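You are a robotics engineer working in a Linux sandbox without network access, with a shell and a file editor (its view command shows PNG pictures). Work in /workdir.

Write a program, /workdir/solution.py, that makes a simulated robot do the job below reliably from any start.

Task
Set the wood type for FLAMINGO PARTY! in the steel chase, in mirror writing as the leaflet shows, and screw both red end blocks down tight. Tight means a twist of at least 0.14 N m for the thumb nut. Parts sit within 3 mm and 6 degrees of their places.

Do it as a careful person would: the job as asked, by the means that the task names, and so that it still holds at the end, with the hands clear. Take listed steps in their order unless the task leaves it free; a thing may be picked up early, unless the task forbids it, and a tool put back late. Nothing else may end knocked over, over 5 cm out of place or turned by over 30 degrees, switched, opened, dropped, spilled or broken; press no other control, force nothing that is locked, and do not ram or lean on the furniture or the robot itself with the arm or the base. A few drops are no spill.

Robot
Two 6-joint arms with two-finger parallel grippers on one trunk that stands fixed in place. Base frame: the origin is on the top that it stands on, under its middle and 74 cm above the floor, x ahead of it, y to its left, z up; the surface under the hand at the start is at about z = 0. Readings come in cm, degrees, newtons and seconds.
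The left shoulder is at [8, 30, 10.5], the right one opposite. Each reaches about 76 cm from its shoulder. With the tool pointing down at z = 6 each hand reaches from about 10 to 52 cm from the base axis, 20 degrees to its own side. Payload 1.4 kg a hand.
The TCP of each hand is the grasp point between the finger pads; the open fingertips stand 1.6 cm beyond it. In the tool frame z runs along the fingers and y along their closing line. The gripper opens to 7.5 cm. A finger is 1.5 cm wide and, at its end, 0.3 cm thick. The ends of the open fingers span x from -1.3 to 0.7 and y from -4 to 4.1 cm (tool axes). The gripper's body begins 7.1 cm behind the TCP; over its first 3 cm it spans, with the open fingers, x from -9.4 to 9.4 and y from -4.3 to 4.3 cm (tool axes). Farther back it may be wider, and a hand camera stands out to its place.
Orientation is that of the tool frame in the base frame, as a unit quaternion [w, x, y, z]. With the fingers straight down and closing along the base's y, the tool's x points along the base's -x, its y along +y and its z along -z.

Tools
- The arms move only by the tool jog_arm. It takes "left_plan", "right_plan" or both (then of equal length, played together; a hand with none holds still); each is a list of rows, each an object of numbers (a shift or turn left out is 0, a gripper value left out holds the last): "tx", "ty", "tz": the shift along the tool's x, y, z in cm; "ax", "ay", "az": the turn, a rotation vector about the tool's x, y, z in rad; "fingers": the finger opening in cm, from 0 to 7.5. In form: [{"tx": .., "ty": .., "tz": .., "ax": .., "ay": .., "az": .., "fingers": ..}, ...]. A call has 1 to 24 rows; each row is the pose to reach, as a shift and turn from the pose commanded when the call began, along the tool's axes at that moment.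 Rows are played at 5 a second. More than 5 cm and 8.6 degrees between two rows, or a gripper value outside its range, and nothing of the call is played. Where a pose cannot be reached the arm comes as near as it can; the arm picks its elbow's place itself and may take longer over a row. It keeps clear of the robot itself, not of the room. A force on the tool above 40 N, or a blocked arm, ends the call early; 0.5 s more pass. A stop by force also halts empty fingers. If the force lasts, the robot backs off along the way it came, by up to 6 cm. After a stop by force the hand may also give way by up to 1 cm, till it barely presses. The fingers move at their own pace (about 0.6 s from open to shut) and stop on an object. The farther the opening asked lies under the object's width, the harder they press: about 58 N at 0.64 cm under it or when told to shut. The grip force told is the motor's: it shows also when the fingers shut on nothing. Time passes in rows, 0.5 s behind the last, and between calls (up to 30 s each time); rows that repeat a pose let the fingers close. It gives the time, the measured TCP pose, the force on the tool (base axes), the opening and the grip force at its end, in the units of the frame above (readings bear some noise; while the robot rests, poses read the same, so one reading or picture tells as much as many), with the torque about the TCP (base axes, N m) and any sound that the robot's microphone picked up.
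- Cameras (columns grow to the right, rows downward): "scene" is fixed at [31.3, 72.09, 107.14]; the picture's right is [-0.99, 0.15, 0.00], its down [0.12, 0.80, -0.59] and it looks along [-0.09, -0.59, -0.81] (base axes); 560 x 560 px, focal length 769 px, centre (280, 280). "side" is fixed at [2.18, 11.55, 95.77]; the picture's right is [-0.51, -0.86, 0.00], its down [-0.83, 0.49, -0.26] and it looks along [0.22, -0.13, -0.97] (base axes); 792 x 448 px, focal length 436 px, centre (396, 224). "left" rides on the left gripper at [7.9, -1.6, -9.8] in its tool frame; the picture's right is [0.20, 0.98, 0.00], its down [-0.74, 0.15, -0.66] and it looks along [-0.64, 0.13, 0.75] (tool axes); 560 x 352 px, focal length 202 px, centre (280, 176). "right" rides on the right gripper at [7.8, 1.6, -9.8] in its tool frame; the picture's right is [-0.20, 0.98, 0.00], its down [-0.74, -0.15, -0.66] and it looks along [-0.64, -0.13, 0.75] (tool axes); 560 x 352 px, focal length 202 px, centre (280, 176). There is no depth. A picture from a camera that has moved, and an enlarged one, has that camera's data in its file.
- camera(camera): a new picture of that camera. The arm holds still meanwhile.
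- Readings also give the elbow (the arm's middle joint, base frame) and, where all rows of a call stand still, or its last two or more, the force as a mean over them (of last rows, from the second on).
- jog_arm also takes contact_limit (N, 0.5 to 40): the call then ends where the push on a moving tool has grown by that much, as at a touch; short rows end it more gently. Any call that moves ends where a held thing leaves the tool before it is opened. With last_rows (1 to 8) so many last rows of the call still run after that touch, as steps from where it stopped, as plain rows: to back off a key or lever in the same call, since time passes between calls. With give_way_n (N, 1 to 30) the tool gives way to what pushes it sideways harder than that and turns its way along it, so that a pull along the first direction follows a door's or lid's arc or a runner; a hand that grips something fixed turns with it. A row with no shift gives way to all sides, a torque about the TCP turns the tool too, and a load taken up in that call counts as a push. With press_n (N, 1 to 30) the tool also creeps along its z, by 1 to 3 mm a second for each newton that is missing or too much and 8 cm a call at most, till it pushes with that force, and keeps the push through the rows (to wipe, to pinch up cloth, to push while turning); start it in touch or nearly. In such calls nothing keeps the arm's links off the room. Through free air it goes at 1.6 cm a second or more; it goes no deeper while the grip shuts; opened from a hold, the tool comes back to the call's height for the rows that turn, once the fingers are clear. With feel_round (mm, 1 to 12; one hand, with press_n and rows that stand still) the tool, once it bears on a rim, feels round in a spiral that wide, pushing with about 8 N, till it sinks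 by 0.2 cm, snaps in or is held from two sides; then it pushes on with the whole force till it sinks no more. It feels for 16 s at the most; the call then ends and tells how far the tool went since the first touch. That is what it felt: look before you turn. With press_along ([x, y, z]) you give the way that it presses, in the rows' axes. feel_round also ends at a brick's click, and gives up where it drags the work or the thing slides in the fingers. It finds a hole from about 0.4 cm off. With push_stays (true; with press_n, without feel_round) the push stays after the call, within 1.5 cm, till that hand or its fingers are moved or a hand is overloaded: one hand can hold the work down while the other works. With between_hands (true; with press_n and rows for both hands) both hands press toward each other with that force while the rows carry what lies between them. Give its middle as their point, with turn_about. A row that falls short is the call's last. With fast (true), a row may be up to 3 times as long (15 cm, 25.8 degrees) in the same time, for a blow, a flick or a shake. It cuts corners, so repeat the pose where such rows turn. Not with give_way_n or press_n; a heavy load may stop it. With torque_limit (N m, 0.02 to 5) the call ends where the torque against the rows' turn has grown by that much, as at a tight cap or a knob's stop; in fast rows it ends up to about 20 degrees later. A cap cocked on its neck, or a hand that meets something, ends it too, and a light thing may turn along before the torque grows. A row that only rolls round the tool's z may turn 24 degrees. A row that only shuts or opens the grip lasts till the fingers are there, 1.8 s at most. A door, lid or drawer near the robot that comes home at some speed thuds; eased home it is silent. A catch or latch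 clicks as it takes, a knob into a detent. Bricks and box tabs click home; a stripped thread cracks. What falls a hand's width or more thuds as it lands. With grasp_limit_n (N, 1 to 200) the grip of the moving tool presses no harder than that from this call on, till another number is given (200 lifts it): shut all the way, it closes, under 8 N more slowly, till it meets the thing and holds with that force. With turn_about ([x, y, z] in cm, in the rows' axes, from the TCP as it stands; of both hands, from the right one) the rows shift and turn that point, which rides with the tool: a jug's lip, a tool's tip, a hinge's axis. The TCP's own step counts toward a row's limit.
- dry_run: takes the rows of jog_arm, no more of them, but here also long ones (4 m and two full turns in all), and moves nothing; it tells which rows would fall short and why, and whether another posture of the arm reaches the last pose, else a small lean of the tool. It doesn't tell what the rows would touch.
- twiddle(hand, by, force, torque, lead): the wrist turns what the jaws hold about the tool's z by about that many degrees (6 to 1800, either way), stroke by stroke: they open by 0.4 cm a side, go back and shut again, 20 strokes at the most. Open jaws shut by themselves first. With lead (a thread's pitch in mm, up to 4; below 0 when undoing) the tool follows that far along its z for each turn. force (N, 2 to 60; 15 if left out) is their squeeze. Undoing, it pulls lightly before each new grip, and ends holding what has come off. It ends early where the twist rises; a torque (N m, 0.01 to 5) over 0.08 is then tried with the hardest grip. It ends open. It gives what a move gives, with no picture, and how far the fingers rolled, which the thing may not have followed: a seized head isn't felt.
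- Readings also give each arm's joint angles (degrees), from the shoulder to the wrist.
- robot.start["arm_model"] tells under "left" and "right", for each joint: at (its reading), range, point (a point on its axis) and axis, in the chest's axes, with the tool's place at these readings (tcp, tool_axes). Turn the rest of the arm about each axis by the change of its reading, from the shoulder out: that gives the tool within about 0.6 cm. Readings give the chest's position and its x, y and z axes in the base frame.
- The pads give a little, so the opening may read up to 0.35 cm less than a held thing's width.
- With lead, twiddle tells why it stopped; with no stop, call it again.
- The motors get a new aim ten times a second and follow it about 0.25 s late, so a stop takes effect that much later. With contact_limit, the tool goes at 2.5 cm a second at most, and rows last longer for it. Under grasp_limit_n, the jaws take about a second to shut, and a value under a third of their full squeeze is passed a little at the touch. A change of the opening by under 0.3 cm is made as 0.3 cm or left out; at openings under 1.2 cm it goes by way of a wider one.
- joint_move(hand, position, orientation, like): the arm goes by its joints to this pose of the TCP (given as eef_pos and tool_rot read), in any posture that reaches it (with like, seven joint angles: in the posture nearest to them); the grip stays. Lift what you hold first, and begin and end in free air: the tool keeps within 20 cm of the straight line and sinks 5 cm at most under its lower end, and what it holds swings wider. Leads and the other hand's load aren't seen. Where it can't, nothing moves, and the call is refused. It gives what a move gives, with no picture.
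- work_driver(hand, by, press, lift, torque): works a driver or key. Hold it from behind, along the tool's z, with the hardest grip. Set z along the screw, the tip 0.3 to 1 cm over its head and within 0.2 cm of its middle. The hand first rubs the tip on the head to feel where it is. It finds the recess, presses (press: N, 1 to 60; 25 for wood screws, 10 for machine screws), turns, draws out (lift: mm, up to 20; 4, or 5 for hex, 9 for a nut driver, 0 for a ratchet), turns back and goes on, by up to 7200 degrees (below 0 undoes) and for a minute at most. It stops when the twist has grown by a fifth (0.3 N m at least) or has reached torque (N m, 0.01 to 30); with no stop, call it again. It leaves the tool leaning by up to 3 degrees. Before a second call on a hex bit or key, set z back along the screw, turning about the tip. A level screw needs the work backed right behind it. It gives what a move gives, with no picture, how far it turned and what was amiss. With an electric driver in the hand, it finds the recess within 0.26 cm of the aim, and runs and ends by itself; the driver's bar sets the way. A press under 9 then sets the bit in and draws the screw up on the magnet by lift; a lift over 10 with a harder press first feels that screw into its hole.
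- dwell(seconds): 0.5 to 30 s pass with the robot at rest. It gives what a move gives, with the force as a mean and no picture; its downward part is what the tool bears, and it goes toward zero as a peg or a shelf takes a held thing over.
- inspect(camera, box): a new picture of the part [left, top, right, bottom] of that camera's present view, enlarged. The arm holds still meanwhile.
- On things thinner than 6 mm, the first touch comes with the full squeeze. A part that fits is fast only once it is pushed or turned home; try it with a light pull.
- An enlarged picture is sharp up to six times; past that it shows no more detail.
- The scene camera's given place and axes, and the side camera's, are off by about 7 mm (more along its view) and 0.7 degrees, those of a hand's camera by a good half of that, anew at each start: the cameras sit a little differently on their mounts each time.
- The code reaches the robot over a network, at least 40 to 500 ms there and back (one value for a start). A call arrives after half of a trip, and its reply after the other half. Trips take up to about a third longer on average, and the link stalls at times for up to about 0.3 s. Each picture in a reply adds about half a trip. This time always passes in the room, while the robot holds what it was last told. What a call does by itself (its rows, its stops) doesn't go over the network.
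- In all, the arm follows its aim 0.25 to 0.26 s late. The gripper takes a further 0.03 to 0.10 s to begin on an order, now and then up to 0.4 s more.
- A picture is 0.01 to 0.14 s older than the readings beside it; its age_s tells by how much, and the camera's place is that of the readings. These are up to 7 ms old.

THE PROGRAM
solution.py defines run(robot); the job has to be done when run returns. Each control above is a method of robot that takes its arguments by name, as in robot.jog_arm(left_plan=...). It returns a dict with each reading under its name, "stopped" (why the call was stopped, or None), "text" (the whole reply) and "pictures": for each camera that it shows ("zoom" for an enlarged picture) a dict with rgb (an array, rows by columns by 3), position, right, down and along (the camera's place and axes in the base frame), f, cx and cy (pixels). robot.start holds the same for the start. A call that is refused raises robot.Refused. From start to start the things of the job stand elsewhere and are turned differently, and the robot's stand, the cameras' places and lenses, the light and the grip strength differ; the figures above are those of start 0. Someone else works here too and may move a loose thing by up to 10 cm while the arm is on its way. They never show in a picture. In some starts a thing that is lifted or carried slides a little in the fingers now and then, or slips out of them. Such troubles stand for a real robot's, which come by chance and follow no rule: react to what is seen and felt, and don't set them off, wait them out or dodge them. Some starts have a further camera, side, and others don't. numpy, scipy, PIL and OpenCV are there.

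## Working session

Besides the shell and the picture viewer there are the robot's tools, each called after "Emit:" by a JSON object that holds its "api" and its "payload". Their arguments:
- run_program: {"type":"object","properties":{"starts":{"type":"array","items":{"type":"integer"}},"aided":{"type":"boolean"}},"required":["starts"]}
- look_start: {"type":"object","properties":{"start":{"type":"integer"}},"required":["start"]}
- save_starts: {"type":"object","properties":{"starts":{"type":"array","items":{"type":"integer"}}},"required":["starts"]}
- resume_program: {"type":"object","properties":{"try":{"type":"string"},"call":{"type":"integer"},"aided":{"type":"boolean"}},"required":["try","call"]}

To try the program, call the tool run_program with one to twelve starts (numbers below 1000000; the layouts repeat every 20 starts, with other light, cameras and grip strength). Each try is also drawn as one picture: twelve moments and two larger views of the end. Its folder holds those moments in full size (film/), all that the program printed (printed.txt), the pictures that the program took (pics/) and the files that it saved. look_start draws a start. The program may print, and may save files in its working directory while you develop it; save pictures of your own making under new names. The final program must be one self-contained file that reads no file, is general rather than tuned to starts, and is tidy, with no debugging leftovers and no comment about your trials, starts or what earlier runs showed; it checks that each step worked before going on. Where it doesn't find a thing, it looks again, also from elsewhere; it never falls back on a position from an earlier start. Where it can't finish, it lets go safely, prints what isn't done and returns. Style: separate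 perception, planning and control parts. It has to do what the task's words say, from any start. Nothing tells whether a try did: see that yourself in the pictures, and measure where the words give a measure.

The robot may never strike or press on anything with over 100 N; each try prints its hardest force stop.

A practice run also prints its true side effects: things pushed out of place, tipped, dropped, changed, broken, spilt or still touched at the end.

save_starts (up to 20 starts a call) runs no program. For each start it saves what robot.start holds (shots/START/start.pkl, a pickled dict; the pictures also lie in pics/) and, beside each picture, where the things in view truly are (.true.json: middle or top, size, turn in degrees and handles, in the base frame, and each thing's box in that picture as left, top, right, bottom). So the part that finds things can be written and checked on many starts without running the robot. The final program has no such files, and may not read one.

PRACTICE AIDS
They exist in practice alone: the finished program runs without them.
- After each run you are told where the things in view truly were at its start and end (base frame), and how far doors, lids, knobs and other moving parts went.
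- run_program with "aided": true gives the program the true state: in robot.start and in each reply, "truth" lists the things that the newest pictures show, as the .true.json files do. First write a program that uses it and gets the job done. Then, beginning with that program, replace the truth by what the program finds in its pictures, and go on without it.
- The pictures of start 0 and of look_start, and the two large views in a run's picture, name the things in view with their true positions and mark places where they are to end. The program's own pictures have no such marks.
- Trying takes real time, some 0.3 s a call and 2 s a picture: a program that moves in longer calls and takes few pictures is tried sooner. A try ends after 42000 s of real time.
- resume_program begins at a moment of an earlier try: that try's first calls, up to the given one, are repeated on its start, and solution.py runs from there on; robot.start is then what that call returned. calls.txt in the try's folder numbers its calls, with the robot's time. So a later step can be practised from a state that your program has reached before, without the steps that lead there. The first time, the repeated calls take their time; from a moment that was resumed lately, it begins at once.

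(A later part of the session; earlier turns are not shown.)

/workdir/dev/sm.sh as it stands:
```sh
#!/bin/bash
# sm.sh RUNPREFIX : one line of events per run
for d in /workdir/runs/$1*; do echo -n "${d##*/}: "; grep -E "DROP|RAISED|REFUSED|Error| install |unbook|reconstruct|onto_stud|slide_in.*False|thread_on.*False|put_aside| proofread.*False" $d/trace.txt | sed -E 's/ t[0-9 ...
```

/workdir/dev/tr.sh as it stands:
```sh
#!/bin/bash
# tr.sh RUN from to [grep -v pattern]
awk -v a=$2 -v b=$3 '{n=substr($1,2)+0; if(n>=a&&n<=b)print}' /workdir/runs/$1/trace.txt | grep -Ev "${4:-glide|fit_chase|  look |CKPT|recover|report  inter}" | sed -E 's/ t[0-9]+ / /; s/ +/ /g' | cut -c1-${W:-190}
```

Emit:
{"api": "run_program", "payload": {"starts": [210,211,212,213,214,215,216,217,218,219]}}

```text
start 210: the program ran to its end; ended at 1473 s after 1126 calls; force stops 0; side effects: none; picture: runs/046_start210/film.png
truly, at the start (base frame, cm): type chase middle [31.6, -4.5, 1.7], turned -89.0 degrees; letter block middle [27.3, -26.8, 1.8], turned -89.0 degrees; letter block middle [34.3, -21.2, 1.8], turned -89.0 degrees; letter block middle [40.9, 17.5, 1.8], turned -89.0 degrees; letter block middle [32.2, -26.3, 1.8], turned 101.0 degrees; letter block middle [48.4, 5.1, 1.8], turned 26.0 degrees; letter block middle [34.4, -32.4, 1.8], turned -89.0 degrees; letter block middle [41.3, -26.7, 1.8], turned -89.0 degrees; letter block middle [33.9, 17.4, 1.8], turned -89.0 degrees; flamingo block middle [33.8, 23.0, 1.8], turned -89.0 degrees; letter block middle [26.9, 11.8, 1.8], turned -89.0 degrees; letter block middle [25.8, -34.9, 1.8], turned 9.0 degrees; letter block middle [33.9, 11.8, 1.8], turned -89.0 degrees; letter block middle [27.3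, -21.2, 1.8], turned -89.0 degrees; letter block middle [26.8, 23.0, 1.8], turned -89.0 degrees; exclamation block middle [41.3, -21.1, 1.8], turned -89.0 degrees
truly, at the end (base frame, cm): type chase middle [31.5, -4.5, 1.7], turned -90.0 degrees; letter block middle [34.2, -13.1, 2.2], turned -90.0 degrees; letter block middle [34.2, -11.5, 2.2], turned -90.0 degrees; letter block middle [34.2, -9.7, 2.2], turned -90.0 degrees; letter block middle [34.2, -7.7, 2.2], turned -90.0 degrees; letter block middle [34.2, -6.1, 2.2], turned -90.0 degrees; letter block middle [34.2, -4.6, 2.2], turned -90.0 degrees; letter block middle [34.2, -2.7, 2.2], turned -90.0 degrees; letter block middle [34.2, -0.8, 2.2], turned -90.0 degrees; flamingo block middle [28.9, -12.9, 2.2], turned -90.0 degrees; letter block middle [28.8, -11.0, 2.2], turned -90.0 degrees; letter block middle [28.8, -9.2, 2.2], turned -90.0 degrees; letter block middle [28.8, -7.3, 2.2], turned -90.0 degrees; letter block middle [28.8, -5.4, 2.2], turned -90.0 degrees; letter block middle [28.8, -3.6, 2.2], turned -90.0 degrees; exclamation block middle [28.7, -2.1, 2.2], turned -90.0 degrees
calls 1126 t 1472.7 cpu 100

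start 211: the program ran to its end; ended at 1234 s after 805 calls; force stops 0; side effects: none; picture: runs/046_start211/film.png
truly, at the start (base frame, cm): type chase middle [25.7, 6.1, 1.7], turned -93.0 degrees; letter block middle [20.2, -15.9, 1.8], turned -93.0 degrees; letter block middle [27.4, -10.6, 1.8], turned -93.0 degrees; letter block middle [36.3, 27.6, 1.8], turned -93.0 degrees; letter block middle [27.2, -16.2, 1.8], turned -93.0 degrees; letter block middle [43.1, 14.9, 1.8], turned 117.0 degrees; letter block middle [26.9, -21.8, 1.8], turned -93.0 degrees; letter block middle [34.2, -16.6, 1.8], turned -93.0 degrees; letter block middle [29.3, 27.9, 1.8], turned -93.0 degrees; flamingo block middle [29.5, 33.5, 1.8], turned -93.0 degrees; letter block middle [22.0, 22.6, 1.8], turned -93.0 degrees; letter block middle [21.7, -28.0, 1.5], turned -8.0 degrees; letter block middle [29.0, 22.3, 1.8], turned -93.0 degrees; letter block middle [20.5, -10.3, 1.8], turned -93.0 degrees; letter block middle [22.5, 33.8, 1.8], turned -93.0 degrees; exclamation block middle [34.4, -11.0, 1.8], turned -93.0 degrees
truly, at the end (base frame, cm): type chase middle [25.6, 6.1, 1.7], turned -93.0 degrees; letter block middle [27.9, -2.6, 2.2], turned -93.0 degrees; letter block middle [28.0, -1.0, 2.2], turned -93.0 degrees; letter block middle [28.1, 0.8, 2.2], turned -93.0 degrees; letter block middle [28.1, 2.8, 2.2], turned -93.0 degrees; letter block middle [28.2, 4.4, 2.2], turned 87.0 degrees; letter block middle [28.3, 5.9, 2.2], turned -93.0 degrees; letter block middle [28.4, 7.8, 2.2], turned -93.0 degrees; letter block middle [28.5, 9.7, 2.2], turned -93.0 degrees; flamingo block middle [22.5, -2.1, 2.2], turned -93.0 degrees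; letter block middle [22.7, -0.2, 2.2], turned -93.0 degrees; letter block middle [22.7, 1.6, 2.2], turned -93.0 degrees; letter block middle [22.8, 3.5, 2.2], turned -93.0 degrees; letter block middle [22.9, 5.4, 2.2], turned -92.0 degrees; letter block middle [22.9, 7.2, 2.2], turned -92.0 degrees; exclamation block middle [23.0, 8.8, 2.2], turned -92.0 degrees
calls 805 t 1233.8 cpu 51

start 212: the program ran to its end; ended at 1209 s after 850 calls; force stops 0; side effects: none; picture: runs/046_start212/film.png
truly, at the start (base frame, cm): type chase middle [30.8, -4.3, 1.7], turned -91.0 degrees; letter block middle [26.1, -26.6, 1.8], turned -91.0 degrees; letter block middle [33.1, -21.0, 1.8], turned -91.0 degrees; letter block middle [40.6, 17.5, 1.8], turned -91.0 degrees; letter block middle [33.1, -26.6, 1.8], turned -91.0 degrees; letter block middle [49.3, 4.7, 1.8], turned 153.0 degrees; letter block middle [33.0, -32.2, 1.8], turned -91.0 degrees; letter block middle [40.1, -26.7, 1.8], turned -91.0 degrees; letter block middle [33.6, 17.6, 1.8], turned -91.0 degrees; flamingo block middle [33.7, 23.2, 1.8], turned -91.0 degrees; letter block middle [26.5, 12.0, 1.8], turned -91.0 degrees; letter block middle [27.7, -35.3, 1.8], turned -128.0 degrees; letter block middle [33.5, 12.0, 1.8], turned -91.0 degrees; letter block middle [26.1, -21.0, 1.8], turned -91.0 degrees; letter block middle [26.7, 23.2, 1.8], turned -91.0 degrees; exclamation block middle [40.1, -21.1, 1.8], turned -91.0 degrees
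truly, at the end (base frame, cm): type chase middle [30.8, -4.3, 1.7], turned -91.0 degrees; letter block middle [33.3, -13.0, 2.2], turned -91.0 degrees; letter block middle [33.3, -11.4, 2.2], turned -91.0 degrees; letter block middle [28.0, -8.9, 2.2], turned -91.0 degrees; letter block middle [33.4, -7.6, 2.2], turned -91.0 degrees; letter block middle [33.5, -6.0, 2.2], turned 89.0 degrees; letter block middle [33.4, -4.5, 2.2], turned -91.0 degrees; letter block middle [33.5, -2.6, 2.2], turned -91.0 degrees; letter block middle [33.5, -0.6, 2.2], turned -91.0 degrees; flamingo block middle [28.0, -12.7, 2.2], turned -91.0 degrees; letter block middle [28.0, -10.8, 2.2], turned -91.0 degrees; letter block middle [33.4, -9.6, 2.2], turned -91.0 degrees; letter block middle [28.0, -7.0, 2.2], turned -91.0 degrees; letter block middle [28.0, -5.2, 2.2], turned -91.0 degrees; letter block middle [28.1, -3.3, 2.2], turned -91.0 degrees; exclamation block middle [28.1, -1.8, 2.2], turned -91.0 degrees
calls 850 t 1208.8 cpu 49

start 213: the program ran to its end; ended at 1238 s after 789 calls; force stops 0; side effects: none; picture: runs/046_start213/film.png
truly, at the start (base frame, cm): type chase middle [26.2, -9.3, 1.7], turned -90.0 degrees; letter block middle [21.7, -31.6, 1.8], turned -90.0 degrees; letter block middle [28.7, -26.0, 1.8], turned -90.0 degrees; letter block middle [35.7, 12.6, 1.8], turned -90.0 degrees; letter block middle [28.7, -31.6, 1.8], turned -90.0 degrees; letter block middle [43.0, 1.8, 1.8], turned 36.0 degrees; letter block middle [28.7, -37.2, 1.8], turned -90.0 degrees; letter block middle [35.7, -31.6, 1.8], turned -90.0 degrees; letter block middle [28.7, 12.6, 1.8], turned -90.0 degrees; flamingo block middle [28.7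, 18.2, 1.8], turned -90.0 degrees; letter block middle [21.7, 7.0, 1.8], turned -90.0 degrees; letter block middle [28.7, 7.0, 1.8], turned -90.0 degrees; letter block middle [21.7, -26.0, 1.8], turned -90.0 degrees; letter block middle [21.7, 18.2, 1.8], turned -90.0 degrees; exclamation block middle [38.2, -24.8, 1.8], turned -152.0 degrees; balloon block middle [15.4, 15.2, 1.6], turned -84.0 degrees
truly, at the end (base frame, cm): type chase middle [26.0, -9.4, 1.7], turned -90.0 degrees; letter block middle [28.7, -18.0, 2.2], turned -90.0 degrees; letter block middle [28.7, -16.4, 2.2], turned -90.0 degrees; letter block middle [28.8, -14.6, 2.2], turned -90.0 degrees; letter block middle [28.7, -12.6, 2.2], turned -90.0 degrees; letter block middle [28.7, -10.9, 2.2], turned 90.0 degrees; letter block middle [28.7, -9.4, 2.2], turned -90.0 degrees; letter block middle [28.7, -7.5, 2.2], turned -90.0 degrees; letter block middle [28.7, -5.6, 2.2], turned -90.0 degrees; flamingo block middle [23.4, -17.7, 2.2], turned -90.0 degrees; letter block middle [23.4, -15.9, 2.2], turned -90.0 degrees; letter block middle [23.3, -14.0, 2.2], turned -90.0 degrees; letter block middle [23.3, -12.1, 2.2], turned -90.0 degrees; letter block middle [23.3, -10.2, 2.2], turned -90.0 degrees; letter block middle [23.3, -8.4, 2.2], turned -90.0 degrees; exclamation block middle [23.3, -6.9, 2.2], turned -90.0 degrees
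calls 789 t 1237.7 cpu 50

start 214: the program ran to its end; ended at 1454 s after 870 calls; force stops 0; side effects: none; picture: runs/046_start214/film.png
truly, at the start (base frame, cm): type chase middle [31.2, -4.3, 1.7], turned -90.0 degrees; letter block middle [26.7, -26.6, 1.8], turned -90.0 degrees; letter block middle [33.7, -21.0, 1.8], turned -90.0 degrees; letter block middle [40.7, 17.6, 1.8], turned -90.0 degrees; letter block middle [33.7, -26.6, 1.8], turned -90.0 degrees; letter block middle [47.7, 7.5, 1.8], turned 97.0 degrees; letter block middle [33.7, -32.2, 1.8], turned -90.0 degrees; letter block middle [40.7, -26.6, 1.8], turned -90.0 degrees; letter block middle [33.7, 17.6, 1.8], turned -90.0 degrees; flamingo block middle [33.7, 23.2, 1.8], turned -90.0 degrees; letter block middle [26.7, 12.0, 1.8], turned -90.0 degrees; letter block middle [16.1, -35.2, 1.2], turned -74.0 degrees; letter block middle [33.7, 12.0, 1.8], turned -90.0 degrees; letter block middle [26.7, -21.0, 1.8], turned -90.0 degrees; letter block middle [26.7, 23.2, 1.8], turned -90.0 degrees; exclamation block middle [40.7, -21.0, 1.8], turned -90.0 degrees
truly, at the end (base frame, cm): type chase middle [31.1, -4.4, 1.7], turned -90.0 degrees; letter block middle [33.8, -13.0, 2.2], turned -90.0 degrees; letter block middle [33.8, -11.4, 2.2], turned -90.0 degrees; letter block middle [33.8, -9.6, 2.2], turned -90.0 degrees; letter block middle [33.8, -7.6, 2.2], turned -90.0 degrees; letter block middle [33.8, -6.0, 2.2], turned 90.0 degrees; letter block middle [33.8, -4.5, 2.2], turned -90.0 degrees; letter block middle [33.8, -2.6, 2.2], turned -90.0 degrees; letter block middle [33.8, -0.6, 2.2], turned -90.0 degrees; flamingo block middle [28.4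, -12.7, 2.2], turned -90.0 degrees; letter block middle [28.4, -10.9, 2.2], turned -90.0 degrees; letter block middle [28.4, -9.0, 2.2], turned -90.0 degrees; letter block middle [28.4, -7.1, 2.2], turned -90.0 degrees; letter block middle [28.4, -5.2, 2.2], turned -90.0 degrees; letter block middle [28.4, -3.4, 2.2], turned -90.0 degrees; exclamation block middle [28.4, -1.8, 2.2], turned -90.0 degrees
calls 870 t 1454.0 cpu 58

start 215: the program ran to its end; ended at 1120 s after 833 calls; force stops 0; side effects: none; picture: runs/046_start215/film.png
truly, at the start (base frame, cm): type chase middle [26.2, -9.3, 1.7], turned -90.0 degrees; letter block middle [21.7, -31.6, 1.8], turned -90.0 degrees; letter block middle [28.7, -26.0, 1.8], turned -90.0 degrees; letter block middle [35.7, 12.6, 1.8], turned -90.0 degrees; letter block middle [25.9, -30.8, 1.8], turned 178.0 degrees; letter block middle [35.7, 7.0, 1.8], turned -90.0 degrees; letter block middle [28.7, -37.2, 1.8], turned -90.0 degrees; letter block middle [35.7, -31.6, 1.8], turned -90.0 degrees; letter block middle [28.7, 12.6, 1.8], turned -90.0 degrees; flamingo block middle [28.7, 18.2, 1.8], turned -90.0 degrees; letter block middle [21.7, 7.0, 1.8], turned -90.0 degrees; letter block middle [17.4, -43.5, 1.5], turned 149.0 degrees; letter block middle [28.7, 7.0, 1.8], turned -90.0 degrees; letter block middle [21.7, -26.0, 1.8], turned -90.0 degrees; letter block middle [21.7, 18.2, 1.8], turned -90.0 degrees; exclamation block middle [35.7, -26.0, 1.8], turned -90.0 degrees
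truly, at the end (base frame, cm): type chase middle [26.1, -9.3, 1.7], turned -90.0 degrees; letter block middle [28.7, -18.0, 2.2], turned -90.0 degrees; letter block middle [28.7, -16.4, 2.2], turned -90.0 degrees; letter block middle [23.4, -14.0, 2.2], turned -90.0 degrees; letter block middle [28.7, -12.6, 2.2], turned -90.0 degrees; letter block middle [28.7, -10.9, 2.2], turned -90.0 degrees; letter block middle [28.7, -9.4, 2.2], turned -90.0 degrees; letter block middle [28.7, -7.6, 2.2], turned -90.0 degrees; letter block middle [28.8, -5.6, 2.2], turned -90.0 degrees; flamingo block middle [23.4, -17.7, 2.2], turned -90.0 degrees; letter block middle [23.4, -15.8, 2.2], turned -90.0 degrees; letter block middle [28.7, -14.6, 2.2], turned -90.0 degrees; letter block middle [23.4, -12.0, 2.2], turned -90.0 degrees; letter block middle [23.4, -10.2, 2.2], turned -90.0 degrees; letter block middle [23.4, -8.4, 2.2], turned -90.0 degrees; exclamation block middle [23.3, -6.8, 2.2], turned -90.0 degrees
calls 833 t 1120.0 cpu 55

start 216: the program ran to its end; ended at 1548 s after 856 calls; force stops 0; side effects: none; picture: runs/046_start216/film.png
truly, at the start (base frame, cm): type chase middle [31.2, -4.3, 1.7], turned -90.0 degrees; letter block middle [26.7, -26.6, 1.8], turned -90.0 degrees; letter block middle [33.7, -21.0, 1.8], turned -90.0 degrees; letter block middle [40.7, 17.6, 1.8], turned -90.0 degrees; letter block middle [31.8, -26.3, 1.8], turned -149.0 degrees; letter block middle [40.7, 12.0, 1.8], turned -90.0 degrees; letter block middle [33.7, -32.2, 1.8], turned -90.0 degrees; letter block middle [40.7, -26.6, 1.8], turned -90.0 degrees; letter block middle [33.7, 17.6, 1.8], turned -90.0 degrees; flamingo block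 middle [33.7, 23.2, 1.8], turned -90.0 degrees; letter block middle [26.7, 12.0, 1.8], turned -90.0 degrees; letter block middle [16.0, -40.7, 1.2], turned -174.0 degrees; letter block middle [33.7, 12.0, 1.8], turned -90.0 degrees; letter block middle [26.7, -21.0, 1.8], turned -90.0 degrees; letter block middle [26.7, 23.2, 1.8], turned -90.0 degrees; exclamation block middle [40.7, -21.0, 1.8], turned -90.0 degrees
truly, at the end (base frame, cm): type chase middle [31.1, -4.3, 1.7], turned -90.0 degrees; letter block middle [33.8, -13.0, 2.2], turned -90.0 degrees; letter block middle [33.8, -11.4, 2.2], turned -90.0 degrees; letter block middle [33.8, -9.6, 2.2], turned -90.0 degrees; letter block middle [33.8, -7.6, 2.2], turned -90.0 degrees; letter block middle [33.8, -5.9, 2.2], turned -90.0 degrees; letter block middle [33.8, -4.5, 2.2], turned -90.0 degrees; letter block middle [33.8, -2.6, 2.2], turned -90.0 degrees; letter block middle [33.8, -0.6, 2.2], turned -90.0 degrees; flamingo block middle [28.4, -12.7, 2.2], turned -90.0 degrees; letter block middle [28.4, -10.8, 2.2], turned -90.0 degrees; letter block middle [28.4, -9.0, 2.2], turned -90.0 degrees; letter block middle [28.4, -7.0, 2.2], turned -90.0 degrees; letter block middle [28.4, -5.2, 2.2], turned -90.0 degrees; letter block middle [28.4, -3.4, 2.2], turned -90.0 degrees; exclamation block middle [28.4, -1.8, 2.2], turned -90.0 degrees
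calls 856 t 1547.3 cpu 61

start 217: the program ran to its end; ended at 1330 s after 876 calls; force stops 0; side effects: none; picture: runs/046_start217/film.png
truly, at the start (base frame, cm): type chase middle [31.2, -4.3, 1.7], turned -90.0 degrees; letter block middle [26.7, -26.6, 1.8], turned -90.0 degrees; letter block middle [33.7, -21.0, 1.8], turned -90.0 degrees; letter block middle [40.7, 17.6, 1.8], turned -90.0 degrees; letter block middle [33.7, -26.6, 1.8], turned -90.0 degrees; letter block middle [42.6, 12.2, 1.8], turned 50.0 degrees; letter block middle [33.7, -32.2, 1.8], turned -90.0 degrees; letter block middle [40.7, -26.6, 1.8], turned -90.0 degrees; letter block middle [33.7, 17.6, 1.8], turned -90.0 degrees; flamingo block middle [33.7, 23.2, 1.8], turned -90.0 degrees; letter block middle [26.7, 12.0, 1.8], turned -90.0 degrees; letter block middle [23.7, -31.2, 1.8], turned -125.0 degrees; letter block middle [33.7, 12.0, 1.8], turned -90.0 degrees; letter block middle [26.7, -21.0, 1.8], turned -90.0 degrees; letter block middle [26.7, 23.2, 1.8], turned -90.0 degrees; exclamation block middle [40.7, -21.0, 1.8], turned -90.0 degrees
truly, at the end (base frame, cm): type chase middle [31.1, -4.4, 1.7], turned -90.0 degrees; letter block middle [33.8, -13.0, 2.2], turned -90.0 degrees; letter block middle [33.8, -11.4, 2.2], turned -90.0 degrees; letter block middle [28.4, -9.0, 2.2], turned -90.0 degrees; letter block middle [33.8, -7.6, 2.2], turned -90.0 degrees; letter block middle [33.8, -6.0, 2.2], turned 90.0 degrees; letter block middle [33.8, -4.5, 2.2], turned -90.0 degrees; letter block middle [33.8, -2.6, 2.2], turned -90.0 degrees; letter block middle [33.8, -0.6, 2.2], turned -91.0 degrees; flamingo block middle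 [28.4, -12.7, 2.2], turned -90.0 degrees; letter block middle [28.4, -10.8, 2.2], turned -90.0 degrees; letter block middle [33.8, -9.6, 2.2], turned -90.0 degrees; letter block middle [28.4, -7.1, 2.2], turned -90.0 degrees; letter block middle [28.4, -5.2, 2.2], turned -90.0 degrees; letter block middle [28.4, -3.4, 2.2], turned -90.0 degrees; exclamation block middle [28.4, -1.8, 2.2], turned -90.0 degrees
calls 876 t 1329.5 cpu 63

start 218: the program ran to its end; ended at 1264 s after 937 calls; force stops 0; side effects: none; picture: runs/046_start218/film.png
truly, at the start (base frame, cm): type chase middle [31.2, -14.3, 1.7], turned -90.0 degrees; letter block middle [26.7, -36.6, 1.8], turned -90.0 degrees; letter block middle [33.7, -31.0, 1.8], turned -90.0 degrees; letter block middle [40.7, 7.6, 1.8], turned -90.0 degrees; letter block middle [31.2, -36.6, 1.8], turned -132.0 degrees; letter block middle [43.4, 1.4, 1.8], turned -58.0 degrees; letter block middle [33.7, -42.2, 1.8], turned -90.0 degrees; letter block middle [40.7, -36.6, 1.8], turned -90.0 degrees; letter block middle [33.7, 7.6, 1.8], turned -90.0 degrees; flamingo block middle [33.7, 13.2, 1.8], turned -90.0 degrees; letter block middle [26.7, 2.0, 1.8], turned -90.0 degrees; letter block middle [11.9, -43.3, 1.2], turned 177.0 degrees; letter block middle [33.7, 2.0, 1.8], turned -90.0 degrees; letter block middle [26.7, -31.0, 1.8], turned -90.0 degrees; letter block middle [26.7, 13.2, 1.8], turned -90.0 degrees; exclamation block middle [40.7, -31.0, 1.8], turned -90.0 degrees
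truly, at the end (base frame, cm): type chase middle [31.0, -14.4, 1.7], turned -90.0 degrees; letter block middle [33.8, -23.0, 2.2], turned -90.0 degrees; letter block middle [33.7, -21.4, 2.2], turned -90.0 degrees; letter block middle [33.7, -19.6, 2.2], turned -90.0 degrees; letter block middle [33.7, -17.6, 2.2], turned -90.0 degrees; letter block middle [33.8, -15.9, 2.2], turned -90.0 degrees; letter block middle [33.7, -14.4, 2.2], turned -90.0 degrees; letter block middle [33.7, -12.6, 2.2], turned -90.0 degrees; letter block middle [33.7, -10.6, 2.2], turned -90.0 degrees; flamingo block middle [28.4, -22.7, 2.2], turned -90.0 degrees; letter block middle [28.4, -20.8, 2.2], turned -90.0 degrees; letter block middle [28.4, -19.0, 2.2], turned -90.0 degrees; letter block middle [28.3, -17.1, 2.2], turned -90.0 degrees; letter block middle [28.3, -15.2, 2.2], turned -90.0 degrees; letter block middle [28.3, -13.4, 2.2], turned -90.0 degrees; exclamation block middle [28.3, -11.8, 2.2], turned -90.0 degrees
calls 937 t 1263.9 cpu 90

start 219: the program ran to its end; ended at 1316 s after 866 calls; force stops 0; side effects: none; picture: runs/046_start219/film.png
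truly, at the start (base frame, cm): type chase middle [31.3, 5.4, 1.7], turned -89.0 degrees; letter block middle [27.1, -17.0, 1.8], turned -89.0 degrees; letter block middle [34.0, -11.3, 1.8], turned -89.0 degrees; letter block middle [40.5, 27.4, 1.8], turned -89.0 degrees; letter block middle [34.1, -16.9, 1.8], turned -89.0 degrees; letter block middle [46.3, 16.9, 1.8], turned 165.0 degrees; letter block middle [34.1, -22.5, 1.8], turned -89.0 degrees; letter block middle [41.1, -16.8, 1.8], turned -89.0 degrees; letter block middle [33.5, 27.3, 1.8], turned -89.0 degrees; flamingo block middle [33.4, 32.9, 1.8], turned -89.0 degrees; letter block middle [26.6, 21.6, 1.8], turned -89.0 degrees; letter block middle [27.0, -27.8, 1.8], turned 117.0 degrees; letter block middle [33.6, 21.7, 1.8], turned -89.0 degrees; letter block middle [27.0, -11.4, 1.8], turned -89.0 degrees; letter block middle [26.4, 32.8, 1.8], turned -89.0 degrees; exclamation block middle [41.0, -11.2, 1.8], turned -89.0 degrees
truly, at the end (base frame, cm): type chase middle [31.2, 5.3, 1.7], turned -89.0 degrees; letter block middle [34.0, -3.2, 2.2], turned -89.0 degrees; letter block middle [33.9, -1.7, 2.2], turned -89.0 degrees; letter block middle [33.9, 0.1, 2.2], turned -89.0 degrees; letter block middle [33.9, 2.1, 2.2], turned -89.0 degrees; letter block middle [33.9, 3.8, 2.2], turned 91.0 degrees; letter block middle [33.9, 5.3, 2.2], turned -89.0 degrees; letter block middle [33.9, 7.1, 2.2], turned -89.0 degrees; letter block middle [33.9, 9.1, 2.2], turned -89.0 degrees; flamingo block middle [28.6, -3.1, 2.2], turned -89.0 degrees; letter block middle [28.5, -1.2, 2.2], turned -89.0 degrees; letter block middle [28.5, 0.7, 2.2], turned -89.0 degrees; letter block middle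 [28.5, 2.6, 2.2], turned -89.0 degrees; letter block middle [28.5, 4.4, 2.2], turned -89.0 degrees; letter block middle [28.5, 6.3, 2.2], turned -89.0 degrees; exclamation block middle [28.4, 7.8, 2.2], turned -89.0 degrees
calls 866 t 1316.0 cpu 58
```

```bash
cd /workdir/dev; W=130 ./sm.sh 046; grep -h "something" /workdir/runs/046_*/trace.txt | cut -c1-250; python fin.py 046
```

```text
046_start210: [F,L,A,M] #147 ! was taken for I #168 I regrasp aside #183 I needs another grasp #189 I needs another grasp #195 I needs another grasp #201 I needs another grasp #207 I needs another grasp #213 I needs another grasp #219 I needs another grasp #225 I needs another grasp #231 I needs another grasp #239 I regrasp #243 right arm was stopped: stopped in row 11 right hand: held thing left tool; commanded pose is now measured one [I,N,G,O,fl,P] #406 A regrasp aside [A,R,T,Y,!] #556 left arm was stopped: stopped in row 19 left hand: held thing left tool; commanded pose is now measured one #597 R:balloon? q0.96 t0 #605 balloon regrasp #609 left arm was stopped: stopped in row 10 left hand: held thing left tool; commanded pose is now measured one #631 R:balloon? q0.92 t89 #642 balloon regrasp aside [ba] #711 end block regrasp aside [en,en,th,th] 
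046_start211: [F,L,A,M,I,N,G,O,fl,P] #288 A regrasp aside [A,R,T,Y,!,ba,en,en,th] #647 thumb nut regrasp #654 something lies where thumb nut was to go aside [th] 
046_start212: [F,L,A,M] #131 ! was taken for I [I,N,G,O,fl,P,A,R,T,Y,!] #421 balloon regrasp aside [ba,en,en,th,th] 
046_start213: [F,L] #93 A isnt where it was [A,M,I,N,G,O,fl,P,A,R,T,Y,!] #421 right arm was stopped: out of reach [ba,en,en,th,th] 
046_start214: [F,L,A,M,I,N,G,O,fl,P] #310 A regrasp aside [A,R,T,Y,!,ba,en,en,th] #718 thumb nut needs another grasp [th] 
046_start215: [F,L,A,M,I,N,G,O,fl,P,A,R,T,Y,!,ba,en] #496 end block regrasp aside [en,th,th] 
046_start216: [F,L,A,M,I,N,G,O,fl,P] #338 right arm was stopped: out of reach [A,R,T,Y,!,ba,en,en,th] #715 thumb nut regrasp aside [th] 
046_start217: [F,L,A,M,I,N,G,O,fl,P,A,R,T,Y,!,ba] #428 end block regrasp aside #502 onto_stud False #502 thread_on False [en,en] #565 thumb nut needs another grasp [th] #718 thumb nut isnt where it was [th] 
046_start218: [F,L] #102 A regrasp aside [A,M,I] #201 right arm was stopped: stopped in row 4 right hand: held thing left tool; commanded pose is now measured one #235 R:N? q0.97 t89 #243 N regrasp aside #258 N needs another grasp #272 R:N? q0.94 t89 #280 N regrasp aside [N,G,O] #369 flamingo regrasp aside [fl,P,A,R,T,Y,!,ba,en,en,th] #787 thumb nut regrasp #791 right arm was stopped: stopped in row 12 right hand: held thing left tool; commanded pose is now measured one [th] 
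046_start219: [F] #92 R:T? q0.92 t0 [L,A,M,I,N] #230 right arm was stopped: stopped in row 5 right hand: held thing left tool; commanded pose is now measured one [G,O,fl,P,A,R,T,Y,!,ba,en,en,th,th] 
#654 t921 put_aside RAISED Interrupted('something lies where the thumb nut was to go')
046_start210 strokes 30 ['971:-0.03*', '979:0.00*', '1111:-0.10*', '1120:-0.05*'] 859:1.88 895:1.71 927:1.52 959:1.35 975:1.30 983:1.30 1009:1.89 1038:1.68 1067:1.51 1098:1.34 1115:1.27 1124:1.30
046_start211 strokes 29 ['624:-0.12*', '632:-0.07*', '789:-0.10*', '799:-0.02*'] 539:1.90 565:1.70 591:1.49 620:1.29 628:1.29 636:1.30 688:1.91 719:1.68 746:1.51 775:1.32 793:1.29 803:1.30
046_start212 strokes 30 ['662:-0.15*', '672:-0.03*', '835:-0.09*', '844:0.06*'] 557:1.90 562:1.90 591:1.71 617:1.55 650:1.34 666:1.29 676:1.28 735:1.87 740:1.88 769:1.69 795:1.53 823:1.36 839:1.29 848:1.26
046_start213 strokes 28 ['639:-0.02*', '647:-0.01*', '774:-0.06*', '782:-0.03*'] 548:1.88 577:1.70 603:1.53 634:1.31 643:1.28 651:1.24 677:1.87 708:1.75 734:1.53 767:1.34 778:1.30 786:1.22
046_start214 strokes 30 ['699:-0.01*', '707:-0.09*', '855:-0.11*', '864:-0.02*'] 584:1.89 590:1.90 620:1.67 656:1.49 688:1.31 703:1.25 711:1.29 752:1.89 757:1.87 786:1.66 815:1.46 843:1.30 859:1.26 868:1.32
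046_start215 strokes 29 ['681:-0.08*', '691:0.08*', '817:0.00*', '826:-0.03*'] 593:1.90 624:1.69 650:1.49 677:1.32 685:1.26 695:1.26 721:1.90 748:1.71 774:1.52 806:1.34 821:1.27 830:1.26
046_start216 strokes 30 ['691:-0.04*', '700:-0.13*', '842:-0.02*', '850:-0.06*'] 587:1.91 593:1.93 624:1.67 652:1.50 680:1.33 695:1.29 704:1.30 748:1.90 753:1.89 779:1.67 805:1.47 832:1.31 846:1.24 854:1.29
046_start217 strokes 30 ['694:-0.08*', '706:-0.01*', '858:0.00*', '869:-0.11*'] 589:1.87 619:1.70 654:1.50 682:1.31 698:1.31 710:1.29 756:1.91 790:1.69 819:1.45 847:1.33 862:1.30 873:1.30
046_start218 strokes 28 ['764:-0.04*', '773:0.00*', '921:-0.04*', '930:0.00*'] 668:1.93 694:1.68 729:1.49 760:1.31 768:1.26 777:1.27 829:1.91 858:1.70 889:1.46 917:1.31 925:1.26 934:1.26
046_start219 strokes 28 ['708:-0.04*', '719:-0.10*', '852:0.01*', '860:-0.06*'] 619:1.85 649:1.67 675:1.50 704:1.29 712:1.25 723:1.30 759:1.92 765:1.91 796:1.68 822:1.48 848:1.30 856:1.26 864:1.29
```

View /tmp/v.png

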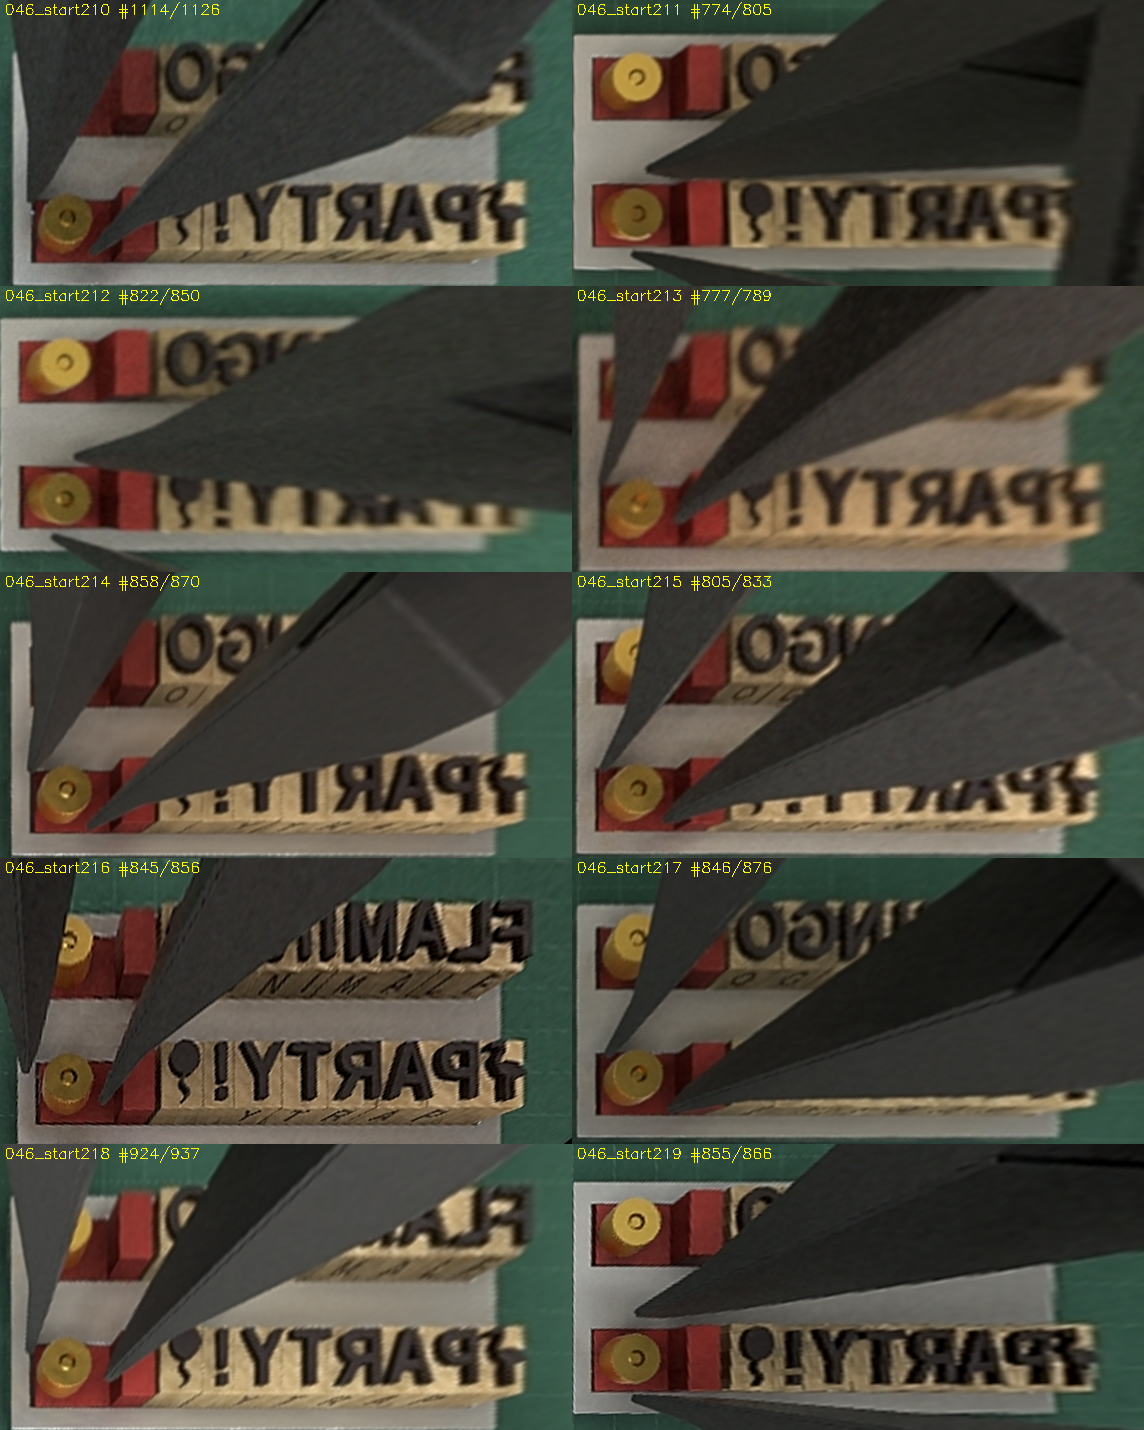

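```bash
cd /workdir/dev && W=170 ./tr.sh 046_start210 160 243
```

```text
#160 identify -> <I q0.96 [11.95 9.58 0.01 y-64.8 t0.1]>
#167 grip left 0 w 2.48 [12.02 9.64 2.83 y25.6 t20.2]
#168 fetch I [2.70 -1.56 0.42 y0.0 t0.0] -> None
#168 bring_to_seat RAISED Interrupted("the I doesn't go into its place as it is held")
#169 grip left 0 w 2.48 [11.79 9.55 6.43 y25.2 t20.0]
#173 fit_held -> <I q0.93 [3.95 -3.91 3.68 y-90.0 t0.2]>
#176 grip left 4.00 w 3.98 [4.16 -4.05 3.07 y0.0 t20.5]
#177 put_aside [2.70 -1.56 0.42 y0.0 t0.0] -> None
#177 find I -> None
#179 choose_grasp I [2.70 -1.56 0.42 y0.0 t0.0] -> (G(right c2.4 d1 o4.0 [4.05 -4.00 2.83 y0.0 t10.0]) <I q1.00 [4.00 -4.00 0.00 y-90.0 t0.0]>)
#183 identify -> <I q0.96 [4.12 -4.06 -0.01 y89.7 t0.1]>
#183 fetch RAISED Interrupted('the I needs another grasp')
#183 find I -> None
#185 choose_grasp I [2.70 -1.56 0.42 y0.0 t0.0] -> (G(left c6.1 d1 o4.0 [3.22 -4.06 2.79 y-0.3 t20.1]) <I q0.96 [4.12 -4.06 -0.01 y89.7 t0.1]>)
#189 identify -> <I q0.96 [4.11 -4.07 0.00 y-89.9 t0.1]>
#189 fetch RAISED Interrupted('the I needs another grasp')
#189 find I -> None
#191 choose_grasp I [2.70 -1.56 0.42 y0.0 t0.0] -> (G(right c2.4 d1 o4.0 [4.30 -4.08 2.80 y0.1 t0.1]) <I q0.96 [4.11 -4.07 0.00 y-89.9 t0.1]>)
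#195 identify -> <I q0.94 [4.11 -4.07 -0.01 y89.7 t0.3]>
#195 fetch RAISED Interrupted('the I needs another grasp')
#195 find I -> None
#197 choose_grasp I [2.70 -1.56 0.42 y0.0 t0.0] -> (G(left c6.8 d1 o4.0 [3.16 -4.07 2.72 y-0.4 t30.2]) <I q0.94 [4.11 -4.07 -0.01 y89.7 t0.3]>)
#201 identify -> <I q0.96 [4.11 -4.07 0.01 y-89.9 t0.2]>
#201 fetch RAISED Interrupted('the I needs another grasp')
#201 find I -> None
#203 choose_grasp I [2.70 -1.56 0.42 y0.0 t0.0] -> (G(right c2.4 d1 o4.0 [4.16 -4.08 2.84 y0.1 t10.1]) <I q0.96 [4.11 -4.07 0.01 y-89.9 t0.2]>)
#207 identify -> <I q0.95 [4.12 -4.06 -0.01 y89.6 t0.2]>
#207 fetch RAISED Interrupted('the I needs another grasp')
#207 find I -> None
#209 choose_grasp I [2.70 -1.56 0.42 y0.0 t0.0] -> (G(left c7.4 d1 o4.0 [3.06 -4.05 2.61 y-0.4 t40.1]) <I q0.95 [4.12 -4.06 -0.01 y89.6 t0.2]>)
#213 identify -> <I? q0.96 [4.11 -4.07 0.02 y-89.5 t0.2]>
#213 fetch RAISED Interrupted('the I needs another grasp')
#213 find I -> None
#215 choose_grasp I [2.70 -1.56 0.42 y0.0 t0.0] -> (G(right c2.4 d1 o4.0 [4.30 -4.07 2.82 y0.5 t0.2]) <I? q0.96 [4.11 -4.07 0.02 y-89.5 t0.2]>)
#219 identify -> <I q0.93 [4.11 -4.07 -0.01 y89.6 t0.2]>
#219 fetch RAISED Interrupted('the I needs another grasp')
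#219 find I -> None
#221 choose_grasp I [2.70 -1.56 0.42 y0.0 t0.0] -> (G(left c6.1 d1 o4.0 [3.20 -4.07 2.79 y-0.4 t20.2]) <I q0.93 [4.11 -4.07 -0.01 y89.6 t0.2]>)
#225 identify -> <I q0.96 [4.11 -4.07 0.00 y-89.8 t0.2]>
#225 fetch RAISED Interrupted('the I needs another grasp')
#225 find I -> None
#227 choose_grasp I [2.70 -1.56 0.42 y0.0 t0.0] -> (G(right c2.4 d1 o4.0 [4.15 -4.08 2.83 y0.2 t10.1]) <I q0.96 [4.11 -4.07 0.00 y-89.8 t0.2]>)
#231 identify -> <I q0.96 [4.12 -4.06 -0.01 y89.6 t0.2]>
#231 fetch RAISED Interrupted('the I needs another grasp')
#231 find I -> None
#232 choose_grasp I [2.70 -1.56 0.42 y0.0 t0.0] -> (G(right c8.7 d0 o2.6 [4.11 -4.07 2.79 y89.6 t0.2]) <I q0.96 [4.12 -4.06 -0.01 y89.6 t0.2]>)
#235 identify -> <I? q0.92 [4.09 -4.06 0.00 y89.6 t0.0]>
#238 grip right 0 w 1.09 [3.94 -4.10 2.68 y89.7 t0.2]
#239 fetch I [2.70 -1.56 0.42 y0.0 t0.0] -> None
#239 bring_to_seat RAISED Interrupted("the I doesn't go into its place as it is held")
#240 grip right 0 w 1.09 [4.15 -4.08 6.00 y89.5 t0.2]
#243 ! jog_arm stopped in row 11 (right hand): the held thing left the tool; the commanded pose is now the measured one {}
#243 travel RAISED Interrupted('the right arm was stopped: stopped in row 11 (right hand): the held thing left the tool; the commanded pose is now the measured one')
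```

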